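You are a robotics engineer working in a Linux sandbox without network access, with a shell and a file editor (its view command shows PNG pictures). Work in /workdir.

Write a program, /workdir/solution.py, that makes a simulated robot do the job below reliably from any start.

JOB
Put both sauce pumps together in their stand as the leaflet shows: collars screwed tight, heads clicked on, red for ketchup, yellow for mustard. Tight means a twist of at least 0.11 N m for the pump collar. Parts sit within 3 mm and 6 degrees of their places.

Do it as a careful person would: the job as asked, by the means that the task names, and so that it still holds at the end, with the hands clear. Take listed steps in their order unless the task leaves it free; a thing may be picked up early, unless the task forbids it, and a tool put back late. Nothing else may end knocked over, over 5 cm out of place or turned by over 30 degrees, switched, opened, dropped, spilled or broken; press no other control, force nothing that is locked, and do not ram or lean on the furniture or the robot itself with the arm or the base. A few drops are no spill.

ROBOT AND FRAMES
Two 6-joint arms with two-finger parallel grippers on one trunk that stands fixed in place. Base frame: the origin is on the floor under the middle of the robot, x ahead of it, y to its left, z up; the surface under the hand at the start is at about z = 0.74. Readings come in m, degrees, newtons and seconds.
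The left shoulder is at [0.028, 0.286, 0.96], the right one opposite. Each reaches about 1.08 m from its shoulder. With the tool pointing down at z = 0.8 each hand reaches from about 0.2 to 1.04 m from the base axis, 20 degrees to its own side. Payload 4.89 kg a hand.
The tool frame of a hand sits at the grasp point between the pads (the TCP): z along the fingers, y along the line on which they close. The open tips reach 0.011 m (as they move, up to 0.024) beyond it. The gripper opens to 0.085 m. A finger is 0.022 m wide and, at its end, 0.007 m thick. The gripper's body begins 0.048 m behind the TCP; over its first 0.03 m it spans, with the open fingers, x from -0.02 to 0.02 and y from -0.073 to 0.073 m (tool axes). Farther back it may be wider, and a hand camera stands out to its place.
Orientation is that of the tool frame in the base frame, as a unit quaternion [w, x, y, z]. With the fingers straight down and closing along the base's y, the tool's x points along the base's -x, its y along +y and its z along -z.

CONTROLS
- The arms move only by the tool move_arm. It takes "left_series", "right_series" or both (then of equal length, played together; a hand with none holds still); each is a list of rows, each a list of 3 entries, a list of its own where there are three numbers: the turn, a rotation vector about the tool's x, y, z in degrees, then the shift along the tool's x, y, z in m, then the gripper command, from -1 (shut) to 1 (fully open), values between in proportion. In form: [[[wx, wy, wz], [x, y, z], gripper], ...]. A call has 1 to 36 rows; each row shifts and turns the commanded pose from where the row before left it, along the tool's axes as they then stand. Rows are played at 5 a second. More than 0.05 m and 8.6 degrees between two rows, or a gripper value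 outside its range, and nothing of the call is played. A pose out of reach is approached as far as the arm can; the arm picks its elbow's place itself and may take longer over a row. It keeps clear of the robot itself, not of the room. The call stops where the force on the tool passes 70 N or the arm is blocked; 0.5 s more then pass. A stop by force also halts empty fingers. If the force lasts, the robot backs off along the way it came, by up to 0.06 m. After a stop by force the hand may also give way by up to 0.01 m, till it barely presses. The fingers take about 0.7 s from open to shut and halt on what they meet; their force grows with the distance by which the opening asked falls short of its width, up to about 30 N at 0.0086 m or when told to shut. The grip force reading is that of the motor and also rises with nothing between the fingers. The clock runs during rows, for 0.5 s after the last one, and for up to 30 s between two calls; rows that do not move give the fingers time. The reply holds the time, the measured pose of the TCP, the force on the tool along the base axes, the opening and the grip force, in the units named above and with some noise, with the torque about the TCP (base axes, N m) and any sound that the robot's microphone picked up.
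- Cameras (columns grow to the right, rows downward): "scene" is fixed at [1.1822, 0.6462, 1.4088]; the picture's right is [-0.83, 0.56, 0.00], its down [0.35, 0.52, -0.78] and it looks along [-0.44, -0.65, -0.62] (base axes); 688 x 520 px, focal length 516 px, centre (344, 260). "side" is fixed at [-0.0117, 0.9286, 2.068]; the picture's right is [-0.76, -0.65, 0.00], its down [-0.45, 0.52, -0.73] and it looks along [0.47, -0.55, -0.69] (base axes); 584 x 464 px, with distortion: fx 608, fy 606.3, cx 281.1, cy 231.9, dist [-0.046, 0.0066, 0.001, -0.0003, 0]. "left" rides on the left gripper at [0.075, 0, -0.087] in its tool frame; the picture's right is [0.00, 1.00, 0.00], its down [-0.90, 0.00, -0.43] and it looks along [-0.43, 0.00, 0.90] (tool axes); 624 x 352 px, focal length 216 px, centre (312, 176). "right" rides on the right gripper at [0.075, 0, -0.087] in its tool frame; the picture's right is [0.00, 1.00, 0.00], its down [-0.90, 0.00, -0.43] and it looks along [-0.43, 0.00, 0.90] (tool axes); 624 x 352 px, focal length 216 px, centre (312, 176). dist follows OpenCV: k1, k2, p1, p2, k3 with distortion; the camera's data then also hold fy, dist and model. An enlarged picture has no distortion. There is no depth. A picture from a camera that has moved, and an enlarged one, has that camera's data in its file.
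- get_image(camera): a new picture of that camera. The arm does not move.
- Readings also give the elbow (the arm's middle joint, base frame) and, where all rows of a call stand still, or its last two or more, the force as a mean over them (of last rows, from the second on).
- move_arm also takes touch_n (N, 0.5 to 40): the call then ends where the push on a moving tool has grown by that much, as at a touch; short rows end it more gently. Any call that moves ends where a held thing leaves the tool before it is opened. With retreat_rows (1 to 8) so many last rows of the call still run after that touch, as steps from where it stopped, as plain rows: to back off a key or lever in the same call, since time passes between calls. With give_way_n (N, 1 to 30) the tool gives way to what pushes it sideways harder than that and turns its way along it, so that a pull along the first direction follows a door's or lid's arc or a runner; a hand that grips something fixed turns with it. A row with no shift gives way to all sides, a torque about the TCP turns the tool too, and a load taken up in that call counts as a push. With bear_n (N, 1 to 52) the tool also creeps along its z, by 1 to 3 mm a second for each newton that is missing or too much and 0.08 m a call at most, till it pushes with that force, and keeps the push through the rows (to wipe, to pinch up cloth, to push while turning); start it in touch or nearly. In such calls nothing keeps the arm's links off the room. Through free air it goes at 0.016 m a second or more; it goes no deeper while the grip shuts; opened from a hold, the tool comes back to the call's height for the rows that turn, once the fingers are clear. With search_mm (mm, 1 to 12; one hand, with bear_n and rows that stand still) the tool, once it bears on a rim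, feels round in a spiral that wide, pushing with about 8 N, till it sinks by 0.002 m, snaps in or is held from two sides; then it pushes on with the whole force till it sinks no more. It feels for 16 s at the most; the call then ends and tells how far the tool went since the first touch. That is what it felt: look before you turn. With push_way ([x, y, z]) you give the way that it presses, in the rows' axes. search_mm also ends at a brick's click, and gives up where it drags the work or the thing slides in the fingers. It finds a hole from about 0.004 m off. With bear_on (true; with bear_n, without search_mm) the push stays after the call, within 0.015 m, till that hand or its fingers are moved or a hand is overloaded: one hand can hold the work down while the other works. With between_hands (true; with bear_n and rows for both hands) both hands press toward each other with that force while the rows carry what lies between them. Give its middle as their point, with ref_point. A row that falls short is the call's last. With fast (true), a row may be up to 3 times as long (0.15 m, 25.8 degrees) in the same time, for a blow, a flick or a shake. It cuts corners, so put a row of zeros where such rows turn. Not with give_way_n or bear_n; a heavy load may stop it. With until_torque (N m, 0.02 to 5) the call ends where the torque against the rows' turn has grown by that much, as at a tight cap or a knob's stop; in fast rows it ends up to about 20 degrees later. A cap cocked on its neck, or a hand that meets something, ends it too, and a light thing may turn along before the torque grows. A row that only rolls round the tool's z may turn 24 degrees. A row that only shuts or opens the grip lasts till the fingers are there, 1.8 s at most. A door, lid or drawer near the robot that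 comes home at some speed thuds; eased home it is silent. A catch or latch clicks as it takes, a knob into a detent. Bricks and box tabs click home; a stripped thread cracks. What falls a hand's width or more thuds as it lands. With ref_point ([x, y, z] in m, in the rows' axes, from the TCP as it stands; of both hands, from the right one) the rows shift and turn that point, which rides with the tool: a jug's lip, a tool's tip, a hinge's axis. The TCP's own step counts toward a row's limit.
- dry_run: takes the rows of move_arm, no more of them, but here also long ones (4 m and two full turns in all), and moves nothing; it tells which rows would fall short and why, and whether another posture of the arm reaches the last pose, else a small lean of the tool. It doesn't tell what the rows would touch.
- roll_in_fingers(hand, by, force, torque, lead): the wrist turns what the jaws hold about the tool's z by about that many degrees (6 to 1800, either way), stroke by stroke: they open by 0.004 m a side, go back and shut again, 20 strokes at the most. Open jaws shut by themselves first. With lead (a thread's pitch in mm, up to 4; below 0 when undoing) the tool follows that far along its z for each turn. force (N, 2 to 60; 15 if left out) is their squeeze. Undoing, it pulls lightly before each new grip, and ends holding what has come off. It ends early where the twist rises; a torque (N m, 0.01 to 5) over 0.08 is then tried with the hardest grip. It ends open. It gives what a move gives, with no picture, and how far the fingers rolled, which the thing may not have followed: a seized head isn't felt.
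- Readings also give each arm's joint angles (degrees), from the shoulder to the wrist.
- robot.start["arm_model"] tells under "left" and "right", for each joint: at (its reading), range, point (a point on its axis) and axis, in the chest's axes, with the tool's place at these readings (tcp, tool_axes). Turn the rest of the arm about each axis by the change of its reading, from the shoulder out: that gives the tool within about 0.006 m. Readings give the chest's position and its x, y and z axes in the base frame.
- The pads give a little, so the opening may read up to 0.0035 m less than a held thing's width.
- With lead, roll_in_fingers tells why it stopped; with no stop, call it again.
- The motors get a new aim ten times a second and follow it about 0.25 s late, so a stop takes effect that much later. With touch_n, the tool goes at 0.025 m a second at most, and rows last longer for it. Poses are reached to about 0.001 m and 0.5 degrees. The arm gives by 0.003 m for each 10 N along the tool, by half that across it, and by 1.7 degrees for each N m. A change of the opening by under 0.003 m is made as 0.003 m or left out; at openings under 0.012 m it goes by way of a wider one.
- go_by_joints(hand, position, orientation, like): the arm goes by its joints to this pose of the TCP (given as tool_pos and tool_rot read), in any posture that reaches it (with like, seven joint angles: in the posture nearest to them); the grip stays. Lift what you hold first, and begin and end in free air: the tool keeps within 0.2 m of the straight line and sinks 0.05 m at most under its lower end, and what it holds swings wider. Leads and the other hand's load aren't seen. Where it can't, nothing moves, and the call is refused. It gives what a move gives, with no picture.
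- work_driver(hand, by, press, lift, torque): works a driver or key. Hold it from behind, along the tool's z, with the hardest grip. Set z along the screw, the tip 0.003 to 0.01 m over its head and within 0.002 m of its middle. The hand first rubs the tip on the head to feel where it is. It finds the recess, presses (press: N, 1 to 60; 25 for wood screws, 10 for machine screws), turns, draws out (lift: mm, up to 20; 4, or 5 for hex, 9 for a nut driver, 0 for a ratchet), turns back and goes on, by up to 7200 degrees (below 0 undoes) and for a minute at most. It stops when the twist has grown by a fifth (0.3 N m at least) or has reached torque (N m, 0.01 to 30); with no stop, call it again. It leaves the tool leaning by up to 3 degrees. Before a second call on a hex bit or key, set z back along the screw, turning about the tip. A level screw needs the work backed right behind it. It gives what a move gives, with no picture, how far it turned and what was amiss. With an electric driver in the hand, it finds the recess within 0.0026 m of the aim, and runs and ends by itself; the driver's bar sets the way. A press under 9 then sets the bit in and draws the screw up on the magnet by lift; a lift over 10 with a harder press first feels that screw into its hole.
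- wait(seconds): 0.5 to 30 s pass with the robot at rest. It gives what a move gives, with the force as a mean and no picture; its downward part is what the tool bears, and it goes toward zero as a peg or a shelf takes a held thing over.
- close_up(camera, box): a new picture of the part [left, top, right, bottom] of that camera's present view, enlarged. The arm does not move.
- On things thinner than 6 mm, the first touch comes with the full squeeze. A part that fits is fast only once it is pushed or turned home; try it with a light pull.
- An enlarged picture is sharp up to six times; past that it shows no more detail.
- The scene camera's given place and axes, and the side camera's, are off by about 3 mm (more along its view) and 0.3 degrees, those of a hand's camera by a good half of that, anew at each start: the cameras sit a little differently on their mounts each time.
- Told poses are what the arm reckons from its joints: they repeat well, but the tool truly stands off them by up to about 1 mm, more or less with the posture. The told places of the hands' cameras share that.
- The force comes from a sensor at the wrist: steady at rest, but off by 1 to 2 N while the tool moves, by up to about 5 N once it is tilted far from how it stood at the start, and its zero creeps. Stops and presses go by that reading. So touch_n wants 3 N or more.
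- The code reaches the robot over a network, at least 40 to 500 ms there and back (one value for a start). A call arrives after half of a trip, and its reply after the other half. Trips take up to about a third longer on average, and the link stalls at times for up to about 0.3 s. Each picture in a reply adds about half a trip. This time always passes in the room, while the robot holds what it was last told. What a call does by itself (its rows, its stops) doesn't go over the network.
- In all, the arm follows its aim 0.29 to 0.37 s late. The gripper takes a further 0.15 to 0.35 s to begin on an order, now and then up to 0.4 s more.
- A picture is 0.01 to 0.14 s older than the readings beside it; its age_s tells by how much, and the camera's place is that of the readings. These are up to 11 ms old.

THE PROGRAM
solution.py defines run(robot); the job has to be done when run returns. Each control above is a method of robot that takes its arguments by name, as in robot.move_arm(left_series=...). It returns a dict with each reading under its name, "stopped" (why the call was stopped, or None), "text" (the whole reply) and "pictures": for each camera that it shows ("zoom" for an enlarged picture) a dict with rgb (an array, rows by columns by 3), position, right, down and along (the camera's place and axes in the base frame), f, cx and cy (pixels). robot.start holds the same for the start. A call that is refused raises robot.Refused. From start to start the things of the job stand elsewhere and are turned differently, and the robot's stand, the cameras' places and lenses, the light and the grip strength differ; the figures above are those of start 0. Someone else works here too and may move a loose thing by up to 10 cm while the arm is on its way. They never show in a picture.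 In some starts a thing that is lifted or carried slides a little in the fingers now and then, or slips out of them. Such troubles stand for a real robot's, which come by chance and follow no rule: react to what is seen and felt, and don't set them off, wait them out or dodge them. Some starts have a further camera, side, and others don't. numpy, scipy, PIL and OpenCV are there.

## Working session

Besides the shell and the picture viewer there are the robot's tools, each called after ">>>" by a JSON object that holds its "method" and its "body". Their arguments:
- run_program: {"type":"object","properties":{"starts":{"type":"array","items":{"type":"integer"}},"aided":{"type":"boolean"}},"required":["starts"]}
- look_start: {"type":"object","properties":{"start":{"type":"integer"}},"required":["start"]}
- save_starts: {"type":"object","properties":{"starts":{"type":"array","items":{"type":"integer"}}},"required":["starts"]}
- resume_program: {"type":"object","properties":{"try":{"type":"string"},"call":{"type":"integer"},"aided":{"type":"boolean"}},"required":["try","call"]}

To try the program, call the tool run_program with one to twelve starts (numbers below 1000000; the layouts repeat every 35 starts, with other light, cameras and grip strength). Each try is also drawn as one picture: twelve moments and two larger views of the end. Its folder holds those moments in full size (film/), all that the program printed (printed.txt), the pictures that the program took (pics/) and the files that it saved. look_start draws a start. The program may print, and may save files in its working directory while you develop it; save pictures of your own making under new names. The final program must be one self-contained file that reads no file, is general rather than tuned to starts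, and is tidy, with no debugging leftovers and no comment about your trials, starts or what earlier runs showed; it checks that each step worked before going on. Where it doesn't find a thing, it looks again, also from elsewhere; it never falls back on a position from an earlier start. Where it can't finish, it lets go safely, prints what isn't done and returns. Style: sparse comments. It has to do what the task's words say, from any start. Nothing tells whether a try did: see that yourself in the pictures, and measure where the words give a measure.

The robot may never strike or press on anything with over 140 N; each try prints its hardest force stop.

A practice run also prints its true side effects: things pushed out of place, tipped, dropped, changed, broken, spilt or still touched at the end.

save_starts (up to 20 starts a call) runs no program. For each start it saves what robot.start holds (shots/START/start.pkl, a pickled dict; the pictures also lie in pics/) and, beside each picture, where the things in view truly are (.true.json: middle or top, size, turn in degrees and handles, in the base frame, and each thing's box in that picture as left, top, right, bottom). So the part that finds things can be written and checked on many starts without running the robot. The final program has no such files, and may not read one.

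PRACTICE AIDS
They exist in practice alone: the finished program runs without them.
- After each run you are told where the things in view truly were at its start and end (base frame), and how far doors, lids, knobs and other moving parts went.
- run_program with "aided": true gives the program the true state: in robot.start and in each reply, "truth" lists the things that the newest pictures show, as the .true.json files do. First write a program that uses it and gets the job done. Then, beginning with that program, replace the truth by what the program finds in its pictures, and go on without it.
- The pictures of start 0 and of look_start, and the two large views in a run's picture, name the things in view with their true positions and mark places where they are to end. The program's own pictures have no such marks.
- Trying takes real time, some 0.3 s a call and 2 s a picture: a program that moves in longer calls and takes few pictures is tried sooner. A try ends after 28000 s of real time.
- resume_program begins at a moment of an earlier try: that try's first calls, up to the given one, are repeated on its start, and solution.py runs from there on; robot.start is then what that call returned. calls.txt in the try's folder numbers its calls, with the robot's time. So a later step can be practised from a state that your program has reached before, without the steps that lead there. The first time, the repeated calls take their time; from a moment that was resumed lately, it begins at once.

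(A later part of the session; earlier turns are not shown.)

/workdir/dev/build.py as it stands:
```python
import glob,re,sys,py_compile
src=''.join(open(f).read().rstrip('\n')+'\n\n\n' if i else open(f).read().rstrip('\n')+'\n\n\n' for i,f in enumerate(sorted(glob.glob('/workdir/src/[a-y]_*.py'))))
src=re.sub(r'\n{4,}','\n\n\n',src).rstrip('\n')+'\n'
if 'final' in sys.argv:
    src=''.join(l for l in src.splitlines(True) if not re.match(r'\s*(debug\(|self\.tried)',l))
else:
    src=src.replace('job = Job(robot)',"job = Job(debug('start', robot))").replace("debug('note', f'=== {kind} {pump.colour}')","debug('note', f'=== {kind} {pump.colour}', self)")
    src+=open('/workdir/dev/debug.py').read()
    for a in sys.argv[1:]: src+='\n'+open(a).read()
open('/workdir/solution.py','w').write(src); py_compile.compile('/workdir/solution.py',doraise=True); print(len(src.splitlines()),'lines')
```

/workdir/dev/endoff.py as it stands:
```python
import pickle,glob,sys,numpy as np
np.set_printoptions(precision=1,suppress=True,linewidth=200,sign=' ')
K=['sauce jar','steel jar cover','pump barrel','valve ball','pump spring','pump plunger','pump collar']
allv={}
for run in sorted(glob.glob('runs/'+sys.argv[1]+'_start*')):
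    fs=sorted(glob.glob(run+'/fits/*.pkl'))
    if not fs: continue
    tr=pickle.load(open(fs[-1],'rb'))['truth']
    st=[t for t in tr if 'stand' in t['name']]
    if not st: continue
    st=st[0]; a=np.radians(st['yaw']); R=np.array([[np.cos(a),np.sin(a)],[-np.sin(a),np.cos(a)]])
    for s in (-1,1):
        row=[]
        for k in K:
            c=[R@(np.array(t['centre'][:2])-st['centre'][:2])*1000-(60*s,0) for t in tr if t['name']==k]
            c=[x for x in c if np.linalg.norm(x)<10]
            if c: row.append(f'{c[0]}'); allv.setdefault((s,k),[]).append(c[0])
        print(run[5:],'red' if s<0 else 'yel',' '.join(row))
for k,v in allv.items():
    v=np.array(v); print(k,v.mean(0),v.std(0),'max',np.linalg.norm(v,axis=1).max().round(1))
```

```bash
cd /workdir; python3 dev/endoff.py 050; grep -h -E "landmark stand|twin stand|stem jar|part cover|lowered" runs/050_*/log.txt | grep -B4 -A1 "part cover" | cut -c1-150 | head -120; grep -n "lined up" -B14 runs/050_start30/log.txt | cut -c1-200
```

```text
050_start12 red [ 0.  1.] [-1.  1.] [-1.  0.] [-1.  1.] [-1.  0.] [ 0.  0.] [-1.  0.]
050_start12 yel [ 0.  1.] [-1.  1.] [ 0.  1.] [ 0.  1.] [ 0.  1.] [ 0.  1.] [ 0.  1.]
050_start1421 red [-0.  0.] [-0.  0.] [-0.  0.] [ 1.  0.] [-0.  0.] [ 1.  1.] [-0.  0.]
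050_start1421 yel [ 1.  1.] [ 1. -0.] [ 0. -0.] [ 0. -0.] [ 0. -0.] [-1. -1.] [ 0. -0.]
050_start1423 red [-0.   1.1] [-0.1  0.1] [-0.1  0.1] [-0.   1.1] [-0.1  0.1] [ 0.9  0.1] [-0.1  0.1]
050_start1423 yel [ 0.  -1.1] [ 0.  -1.1] [ 0.1 -0.1] [ 0.1 -0.1] [ 0.1 -0.1] [ 0.1 -0.1] [ 0.1 -0.1]
050_start19 red [ 0.6 -0.8] [ 0.7  0.2] [ 0.7  0.2] [ 0.7  0.2] [ 0.8  1.2] [ 1.8  1.1] [ 0.7  0.2]
050_start19 yel [ 0.3 -0.3] [ 0.2 -1.3] [ 0.3 -0.3] [ 0.3 -0.3] [ 0.3 -0.3] [ 0.3 -0.3] [ 0.3 -0.3]
050_start25 red [-1.   1.1] [-1.   1.1] [ 0.  1.] [-0.  0.] [-1.   1.1] [-1.   0.1] [ 0.  1.]
050_start25 yel [ 0.  1.] [ 1.  -0.1] [ 0. -0.] [ 0. -0.] [ 0.  1.] [ 0.  1.] [ 0. -0.]
050_start3 red [-0.   0.1] [ 0.   1.1] [ 0.   1.1] [ 0.   1.1] [-1.   1.1] [-1.   1.1] [ 0.   1.1]
050_start3 yel [ 1.  -0.1] [ 1.  -1.1] [ 0.1  0.9] [-0.9  0.9] [ 0.1  0.9] [ 0.1  0.9] [ 0.1  0.9]
050_start30 red [-0.4  0.7] [-0.4  0.7] [ 0.6  0.8] [ 0.7 -0.2] [ 0.6  0.8] [ 1.6  0.9] [ 0.6  0.8]
050_start30 yel [ 0.5 -1.7] [ 0.4 -0.7] [ 0.4 -0.7] [ 0.4 -0.7] [ 0.4 -0.7] [ 0.5 -1.7] [ 0.4 -0.7]
050_start33 red [-1.  -0.1] [-0. -0.] [-0.  1.] [-1.   0.9] [-0.  1.] [-1.   0.9] [-0.  1.]
050_start33 yel [ 0.  0.] [-1.  0.] [ 0.  0.] [-1.  0.] [ 0.  0.] [-1.  0.] [ 0.  0.]
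(-1, 'sauce jar') [-0.2  0.4] [ 0.5  0.6] max 1.5
(-1, 'steel jar cover') [-0.2  0.5] [ 0.5  0.5] max 1.5
(-1, 'pump barrel') [ 0.   0.5] [ 0.5  0.5] max 1.1
(-1, 'valve ball') [ 0.   0.5] [ 0.7  0.5] max 1.4
(-1, 'pump spring') [-0.2  0.7] [ 0.7  0.5] max 1.5
(-1, 'pump plunger') [ 0.3  0.7] [ 1.1  0.5] max 2.1
(-1, 'pump collar') [ 0.   0.5] [ 0.5  0.5] max 1.1
(1, 'sauce jar') [ 0.4 -0. ] [ 0.4  0.9] max 1.8
(1, 'steel jar cover') [ 0.2 -0.4] [ 0.8  0.7] max 1.5
(1, 'pump barrel') [ 0.1  0.1] [ 0.1  0.5] max 1.0
(1, 'valve ball') [-0.1  0.1] [ 0.5  0.5] max 1.3
(1, 'pump spring') [ 0.1  0.2] [ 0.1  0.6] max 1.0
(1, 'pump plunger') [-0.1 -0. ] [ 0.5  0.9] max 1.8
(1, 'pump collar') [ 0.1  0.1] [ 0.1  0.5] max 1.0
    #14 twin stand s0.65 seen 0.10 moved [ 0.1  1.7 -1. ] 0.0d tilt 0.0 TRUE err [ 0.   1.5 -1. ] tilt 0
    #17 landmark stand s0.50 seen 0.32 moved [-0.   1.8  0. ] 0.0d tilt 0.0 TRUE err [-0.1  1.6  0. ] tilt 0
    #18 twin stand s0.57 seen 0.11 moved [-0.4 -1.6  1.2] 0.0d tilt 0.0 TRUE err [-0.5 -0.   1.2] tilt 0
    #19 stem jar s0.55 seen 0.47 moved [-0.2 -0.3  0. ] 0.0d tilt 0.0 TRUE err [-0.   1.   0.5] tilt 0
    #20 part cover s0.46 seen 0.81 moved [-0.7  0.6 -0.5] 0.4d tilt 0.4 TRUE err [ 0.3  1.7 -0.9] tilt 1
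  lowered: short -0.2 of depth 6.0, drop 0.0
    #21 landmark stand s0.54 seen 0.33 moved [ 0.1  0.2  0. ] 0.0d tilt 0.0 TRUE err [ 0.   1.8  0. ] tilt 0
    #22 twin stand s0.60 seen 0.10 moved [-0.5 -1.8  1.2] 0.0d tilt 0.0 TRUE err [-0.4 -0.1  1.2] tilt 0
    #23 stem jar s0.59 seen 0.06 moved [-0.   0.1  0. ] 0.0d tilt 0.0 TRUE err [ 0.   1.3  0.5] tilt 0
    #24 part cover s0.56 seen 1.05 moved [-0.4 -0.1 -0.1] 0.3d tilt 0.3 TRUE err [-0.6  1.3 -0.3] tilt 0
    #26 landmark stand s0.47 seen 0.34 moved [-0.4 -1.8  0. ] 0.0d tilt 0.0 TRUE err [-0.4 -0.1  0. ] tilt 0
    #27 twin stand s0.65 seen 0.09 moved [ 0.6  0.9 -1.3] 0.0d tilt 0.0 TRUE err [ 0.3  0.9 -1.3] tilt 0
    #28 stem jar s0.49 seen 0.56 moved [-0.4  0.1  0. ] 0.0d tilt 0.0 TRUE err [-0.5  0.3  0.5] tilt 0
    #29 part cover s0.57 seen 0.80 moved [ 0.6  0.7 -0.3] 0.2d tilt 0.2 TRUE err [-0.8  0.1  0.3] tilt 0
  lowered: short -0.5 of depth 6.0, drop 0.0
    #30 landmark stand s0.48 seen 0.36 moved [ 0.2  0.1  0. ] 0.0d tilt 0.0 TRUE err [-0.2  0.   0. ] tilt 0
    #31 twin stand s0.63 seen 0.09 moved [ 0.3  0.8 -1.4] 0.0d tilt 0.0 TRUE err [ 0.2  0.8 -1.4] tilt 0
    #32 stem jar s0.70 seen 0.08 moved [ 0.2 -0.   0. ] 0.0d tilt 0.0 TRUE err [-0.1 -0.6  0.5] tilt 0
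    #33 part cover s0.60 seen 1.03 moved [ 0.1 -0.2  0.2] 0.3d tilt 0.4 TRUE err [-0.3 -0.7 -0.2] tilt 0
  lowered: short 0.7 of depth 73.0, drop 12.0
--
    #14 twin stand s0.59 seen 0.10 moved [ 0.8  0.9 -1.2] 0.0d tilt 0.0 TRUE err [ 0.3  0.9 -1.2] tilt 0
    #17 landmark stand s0.48 seen 0.32 moved [ 0.6  1.5  0. ] 0.0d tilt 0.0 TRUE err [ 0.1  1.5  0. ] tilt 0
    #18 twin stand s0.56 seen 0.11 moved [-0.5 -1.5  0.5] 0.0d tilt 0.0 TRUE err [-0.4 -0.   0.5] tilt 0
    #19 stem jar s0.55 seen 0.43 moved [-0.2 -0.7  0. ] 0.0d tilt 0.0 TRUE err [ 1.1  1.5  0.5] tilt 0
    #20 part cover s0.44 seen 0.77 moved [-0.9  0.4  1.2] 1.2d tilt 1.5 TRUE err [ 0.9  1.3 -0.8] tilt 1
  lowered: short -0.2 of depth 6.0, drop 0.0
    #21 landmark stand s0.50 seen 0.33 moved [-0.2  0.5  0. ] 0.0d tilt 0.0 TRUE err [-0.1  2.   0. ] tilt 0
    #22 twin stand s0.60 seen 0.10 moved [-0.4 -1.9  0.4] 0.0d tilt 0.0 TRUE err [-0.4  0.1  0.4] tilt 0
    #23 stem jar s0.60 seen 0.06 moved [-0.1  0.1  0. ] 0.0d tilt 0.0 TRUE err [ 0.8  2.1  0.5] tilt 0
    #24 part cover s0.49 seen 1.06 moved [-0.2 -0.3 -0.1] 0.3d tilt 0.5 TRUE err [-0.2  1.8 -0.2] tilt 0
    #26 landmark stand s0.52 seen 0.32 moved [-0.7 -1.8  0. ] 0.0d tilt 0.0 TRUE err [-0.7  0.2  0. ] tilt 0
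    #27 twin stand s0.61 seen 0.08 moved [ 0.1  0.3 -1.7] 0.0d tilt 0.0 TRUE err [-0.6  0.5 -1.7] tilt 0
    #28 stem jar s0.50 seen 0.50 moved [-0.  -0.1  0. ] 0.0d tilt 0.0 TRUE err [ 0.2  0.   0.5] tilt 0
    #29 part cover s0.53 seen 0.81 moved [-0.1 -0.2  0.3] 0.4d tilt 0.5 TRUE err [ 0.1  0.6 -0.3] tilt 0
  lowered: short -0.0 of depth 6.0, drop 0.0
    #30 landmark stand s0.49 seen 0.33 moved [ 0.1 -0.2  0. ] 0.0d tilt 0.0 TRUE err [-0.7  0.   0. ] tilt 0
    #31 twin stand s0.59 seen 0.08 moved [ 0.2  0.5 -1.5] 0.0d tilt 0.0 TRUE err [-0.5  0.6 -1.5] tilt 0
    #32 stem jar s0.71 seen 0.06 moved [-0.1  0.1  0. ] 0.0d tilt 0.0 TRUE err [ 0.2 -0.   0.5] tilt 0
    #33 part cover s0.58 seen 1.06 moved [-0.  -0.1 -0.3] 0.2d tilt 0.5 TRUE err [ 0.4 -0.3 -0.3] tilt 0
  lowered: short -0.9 of depth 73.7, drop 11.3
--
    #15 twin stand s0.56 seen 0.11 moved [ 0.7  0.3  0.1] 0.0d tilt 0.0 TRUE err [ 0.6  0.6  0.1] tilt 0
    #18 landmark stand s0.42 seen 0.34 moved [ 0.4 -0.   0. ] 0.0d tilt 0.0 TRUE err [ 0.4  0.3  0. ] tilt 0
    #19 twin stand s0.57 seen 0.10 moved [-0.9 -0.6  1.7] 0.0d tilt 0.0 TRUE err [-0.6 -0.4  1.7] tilt 0
    #20 stem jar s0.55 seen 0.46 moved [-0.2 -0.7  0. ] 0.0d tilt 0.0 TRUE err [ 1.1 -0.4  0.5] tilt 0
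    #21 part cover s0.47 seen 0.80 moved [ 0.1 -0.7 -0.5] 0.5d tilt 0.4 TRUE err [ 0.7  0.4 -0.1] tilt 0
  lowered: short -0.4 of depth 6.0, drop 0.0
    #22 landmark stand s0.49 seen 0.33 moved [-0.1  0.3  0. ] 0.0d tilt 0.0 TRUE err [ 0.3  0.5  0. ] tilt 0
    #23 twin stand s0.58 seen 0.10 moved [-0.8 -0.8  1.5] 0.0d tilt 0.0 TRUE err [-0.5 -0.3  1.5] tilt 0
    #24 stem jar s0.65 seen 0.07 moved [-0.2  0.   0. ] 0.0d tilt 0.0 TRUE err [ 0.7 -0.1  0.5] tilt 0
    #25 part cover s0.54 seen 1.05 moved [-0.1  0.6  0. ] 0.5d tilt 0.2 TRUE err [ 0.8  0.1 -0.4] tilt 0
    #27 landmark stand s0.49 seen 0.30 moved [-0.7 -0.5  0. ] 0.0d tilt 0.0 TRUE err [-0.4  0.1  0. ] tilt 0
    #28 twin stand s0.64 seen 0.08 moved [ 0.6 -0.1  0.1] 0.0d tilt 0.0 TRUE err [ 0.2 -0.   0.1] tilt 0
    #29 stem jar s0.58 seen 0.45 moved [-0.1  0.3  0. ] 0.0d tilt 0.0 TRUE err [-0.3  0.7  0.5] tilt 0
    #30 part cover s0.55 seen 0.81 moved [ 0.3  0.1  0.7] 0.0d tilt 0.2 TRUE err [-0.3 -0.3  0.2] tilt 1
  lowered: short 0.4 of depth 6.0, drop 0.0
    #31 landmark stand s0.51 seen 0.30 moved [-0.1  0.3  0. ] 0.0d tilt 0.0 TRUE err [-0.5  0.3  0. ] tilt 0
    #32 twin stand s0.60 seen 0.08 moved [ 0.8 -0.3  0.2] 0.0d tilt 0.0 TRUE err [ 0.3  0.   0.2] tilt 0
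    #33 stem jar s0.60 seen 0.14 moved [ 0.   0.9  0. ] 0.0d tilt 0.0 TRUE err [-0.4  1.9  0.5] tilt 0
    #34 part cover s0.57 seen 1.06 moved [ 0.1  0.1 -0.7] 0.5d tilt 0.5 TRUE err [-0.7  0.1 -0.3] tilt 0
  lowered: short 0.7 of depth 72.8, drop 12.2
--
    #14 twin stand s0.58 seen 0.11 moved [ 1.2 -0.6  0.6] 0.0d tilt 0.0 TRUE err [-0.  -0.7  0.6] tilt 0
    #17 landmark stand s0.58 seen 0.30 moved [ 1.4 -0.9  0. ] 0.0d tilt 0.0 TRUE err [ 0.2 -1.   0. ] tilt 0
    #18 twin stand s0.55 seen 0.09 moved [-1.5  0.1  1.1] 0.0d tilt 0.0 TRUE err [-1.3 -1.   1.1] tilt 0
    #19 stem jar s0.57 seen 0.43 moved [-0.3 -0.2  0. ] 0.0d tilt 0.0 TRUE err [ 0.5 -1.   0.5] tilt 0
    #20 part cover s0.50 seen 0.80 moved [ 0.3 -0.7 -0.5] 0.1d tilt 0.3 TRUE err [ 0.4 -0.4 -0.6] tilt 0
  lowered: short -0.6 of depth 6.0, drop 0.0
    #21 landmark stand s0.58 seen 0.33 moved [ 0.1 -0.1  0. ] 0.0d tilt 0.0 TRUE err [ 0.3 -1.1  0. ] tilt 0
    #22 twin stand s0.56 seen 0.08 moved [-1.6  0.3  1. ] 0.0d tilt 0.0 TRUE err [-1.3 -0.8  1. ] tilt 0
    #23 stem jar s0.64 seen 0.07 moved [-0.1 -0.   0. ] 0.0d tilt 0.0 TRUE err [ 0.5 -0.1  0.5] tilt 0
    #24 part cover s0.61 seen 1.05 moved [ 0.1 -0.1  0.1] 0.2d tilt 0.3 TRUE err [ 0.6 -0.9 -0.5] tilt 0
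    #26 landmark stand s0.52 seen 0.35 moved [-1.4  1.2  0. ] 0.0d tilt 0.0 TRUE err [-1.1  0.1  0. ] tilt 0
    #27 twin stand s0.59 seen 0.11 moved [ 1.6 -0.8  0.8] 0.0d tilt 0.0 TRUE err [ 0.6 -0.7  0.8] tilt 0
    #28 stem jar s0.56 seen 0.50 moved [-0.1  0.6  0. ] 0.0d tilt 0.0 TRUE err [-0.9  0.5  0.5] tilt 0
    #29 part cover s0.56 seen 0.82 moved [ 1.4  0.  -0.8] 0.3d tilt 0.2 TRUE err [-0.8  0.4  0.2] tilt 0
    #30 landmark stand s0.51 seen 0.36 moved [-0.1  0.   0. ] 0.0d tilt 0.0 TRUE err [-1.2  0.2  0. ] tilt 0
    #31 twin stand s0.57 seen 0.11 moved [ 1.8 -1.4  0.6] 0.0d tilt 0.0 TRUE err [ 0.6 -1.2  0.6] tilt 0
    #32 stem jar s0.56 seen 0.49 moved [-0.   0.3  0. ] 0.0d tilt 0.0 TRUE err [-1.   0.8  0.5] tilt 0
    #33 part cover s0.56 seen 0.82 moved [-0.3  0.2  0.1] 0.1d tilt 0.2 TRUE err [-0.3  0.2 -0.5] tilt 0
  lowered: short -0.2 of depth 6.0, drop 0.0
    #34 landmark stand s0.54 seen 0.35 moved [-0.1 -0.1  0. ] 0.0d tilt 0.0 TRUE err [-1.3  0.   0. ] tilt 0
    #35 twin stand s0.57 seen 0.11 moved [ 1.8 -1.1  0.6] 0.0d tilt 0.0 TRUE err [ 0.6 -1.1  0.6] tilt 0
    #36 stem jar s0.62 seen 0.06 moved [-0.2 -0.1  0. ] 0.0d tilt 0.0 TRUE err [-1.3  0.6  0.5] tilt 0
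    #37 part cover s0.62 seen 1.06 moved [-0. -0. -0.] 0.3d tilt 0.4 TRUE err [-0.4  0.8 -0.2] tilt 0
  lowered: short 0.5 of depth 45.7, drop 39.3
--
    #17 twin stand s0.62 seen 0.11 moved [-0.3  2.4 -0.8] 0.0d tilt 0.0 TRUE err [ 0.8  1.6 -0.8] tilt 0
    #20 landmark stand s0.54 seen 0.34 moved [-1.3  2.7  0. ] 0.0d tilt 0.0 TRUE err [-0.1  2.   0. ] tilt 0
    #21 twin stand s0.52 seen 0.10 moved [ 0.4 -1.3 -0.9] 0.0d tilt 0.0 TRUE err [ 0.3  0.6 -0.9] tilt 0
    #22 stem jar s0.45 seen 0.52 moved [-0.1  0.6  0. ] 0.0d tilt 0.0 TRUE err [-1.   2.6  0.5] tilt 0
    #23 part cover s0.46 seen 0.80 moved [-0.4  0.5  1. ] 0.5d tilt 0.7 TRUE err [-0.6  1.9  0.4] tilt 1
    #24 landmark stand s0.55 seen 0.33 moved [-0.1  0.   0. ] 0.0d tilt 0.0 TRUE err [-0.2  2.   0. ] tilt 0
    #25 twin stand s0.52 seen 0.10 moved [ 0.4 -2.2 -0.3] 0.0d tilt 0.0 TRUE err [ 0.2 -0.2 -0.3] tilt 0
    #26 stem jar s0.48 seen 0.42 moved [ 0.2 -0.1  0. ] 0.0d tilt 0.0 TRUE err [-1.   2.5  0.5] tilt 0
    #27 part cover s0.48 seen 0.80 moved [ 0.2 -0.2 -0.4] 0.3d tilt 0.3 TRUE err [-0.5  1.7  0.6] tilt 0
  lowered: short 0.6 of depth 6.0, drop 0.0
    #28 landmark stand s0.60 seen 0.33 moved [-0.1  0.1  0. ] 0.0d tilt 0.0 TRUE err [-0.3  2.1  0. ] tilt 0
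    #29 twin stand s0.54 seen 0.10 moved [ 0.4 -2.8  0. ] 0.0d tilt 0.0 TRUE err [ 0.1 -0.7  0. ] tilt 0
    #30 stem jar s0.55 seen 0.06 moved [-0.1 -0.2  0. ] 0.0d tilt 0.0 TRUE err [-0.2  2.4  0.5] tilt 0
    #31 part cover s0.52 seen 1.05 moved [-0.2  0.2 -0.1] 0.5d tilt 0.4 TRUE err [-0.9  2.2  0.4] tilt 0
    #33 landmark stand s0.43 seen 0.31 moved [ 1.  -2.8  0. ] 0.0d tilt 0.0 TRUE err [ 0.8 -0.6  0. ] tilt 0
    #34 twin stand s0.59 seen 0.10 moved [-0.2  1.5 -0.9] 0.0d tilt 0.0 TRUE err [ 0.5  0.9 -0.9] tilt 0
    #35 stem jar s0.56 seen 0.44 moved [-0.2 -0.6  0. ] 0.0d tilt 0.0 TRUE err [ 0.2 -0.7  0.5] tilt 0
    #36 part cover s0.51 seen 0.79 moved [ 0.2  0.3 -0.3] 0.4d tilt 0.6 TRUE err [ 0.8 -0.8  0.4] tilt 0
    #37 landmark stand s0.47 seen 0.31 moved [ 0.1 -0.1  0. ] 0.0d tilt 0.0 TRUE err [ 0.8 -0.7  0. ] tilt 0
    #38 twin stand s0.59 seen 0.09 moved [-0.3  1.5 -1.1] 0.0d tilt 0.0 TRUE err [ 0.6  0.8 -1.1] tilt 0
    #39 stem jar s0.62 seen 0.42 moved [-0.  -0.3  0. ] 0.0d tilt 0.0 TRUE err [ 0.1 -1.1  0.5] tilt 0
    #40 part cover s0.52 seen 0.79 moved [ 0.1 -0.1  0. ] 0.1d tilt 0.2 TRUE err [ 0.5 -0.4  0.3] tilt 0
  lowered: short -0.2 of depth 6.0, drop 0.0
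    #41 landmark stand s0.47 seen 0.33 moved [ 0.  -0.1  0. ] 0.0d tilt 0.0 TRUE err [ 0.9 -0.8  0. ] tilt 0
    #42 twin stand s0.57 seen 0.09 moved [-0.3  1.6 -1.2] 0.0d tilt 0.0 TRUE err [ 0.6  0.8 -1.2] tilt 0
    #43 stem jar s0.77 seen 0.06 moved [ 0.1  0.1  0. ] 0.0d tilt 0.0 TRUE err [ 0.2 -1.2  0.5] tilt 0
    #44 part cover s0.59 seen 1.06 moved [ 0.1  0.5  0.4] 0.1d tilt 0.1 TRUE err [ 0.5 -0.6  0.2] tilt 0
  lowered: short 0.3 of depth 72.7, drop 12.3
--
    #16 twin stand s0.59 seen 0.10 moved [ 1.4 -1.1  0.4] 0.0d tilt 0.0 TRUE err [ 1.6 -0.4  0.4] tilt 0
    #19 landmark stand s0.57 seen 0.30 moved [ 1.4 -1.5  0. ] 0.0d tilt 0.0 TRUE err [ 1.6 -0.8  0. ] tilt 0
    #20 twin stand s0.61 seen 0.10 moved [-1.8  0.5  1.4] 0.0d tilt 0.0 TRUE err [-0.3 -0.3  1.4] tilt 0
56-    #31 twin stand s0.58 seen 0.27 moved [-1.8 -0.4  0.3] 0.0d tilt 0.0 TRUE err [-1.6  0.6  0.3] tilt 0
57-    #32 stem jar s0.71 seen 0.07 moved [ 0.2  0.3  0. ] 0.0d tilt 0.0 TRUE err [ 0.6  1.   0.5] tilt 0
58-    #33 part cover s0.54 seen 1.06 moved [-0.6  0.1 -0.3] 0.6d tilt 0.3 TRUE err [-0.1  0.3 -0.7] tilt 0
59-  seated: off [ 0.3  0.3 -0.7] tilt 0.3 yaw -38.5
60-  === barrel red
61-   call 92 cpu 75
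62-    grasp right barrel at [ 774.1 -309.   800.6] tilt 0 lean 15/15 low 74.0 open 55
63-    #34 inspect barrel s0.66 seen 0.55 judged 0.52 moved [-0.2  0.4  0.3] 0.3d tilt 0.6 TRUE err [-1.1  1.4 -0.1] tilt 0
64-  shut 38.9 for 39.0
65-    #35 landmark cover s0.52 seen 0.49 moved [-1.5  0.1  0. ] 0.0d tilt 0.0 TRUE err [-1.   0.9 -0. ] tilt 0
66-    #36 twin cover s0.40 seen 0.46 moved [ 1.4 -0.2 -1.5] 0.0d tilt 0.0 TRUE err [ 0.3  0.7 -1.5] tilt 0
67-    #37 part barrel s0.52 seen 0.90 moved [ 4.   1.3 -9.5] 11.7d tilt 11.7 TRUE err [-1.   0.8 -0.1] tilt 12
68-  set down barrel at [ 676.9 -173.2  855.7] tilt 0
69-    [105 t225.8] right at [ 677.1 -173.7  857.3] F [-0.4  0.3  1. ] gap 38.9 {'touch_n': 4} stopped in row 17 (right hand): the force on the tool changed by as mu []
70:  TROUBLE [107 t229.3] Missing: the barrel could not be lined up as it was held
```

```bash
cd /workdir && python3 dev/build.py final && python3 /tmp/lint.py; grep -n -i -E "debug|truth|tried|start [0-9]" solution.py; awk 'length>120' solution.py | wc -l; rm -rf bak/src_051; cp -r src bak/src_051; cp solution.py bak/solution_051.py; md5sum solution.py
```

```text
2135 lines
unused top run
undefined set()
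0
cc3c1450fe8862e786cb2cdf2dcc5b8a  solution.py
```

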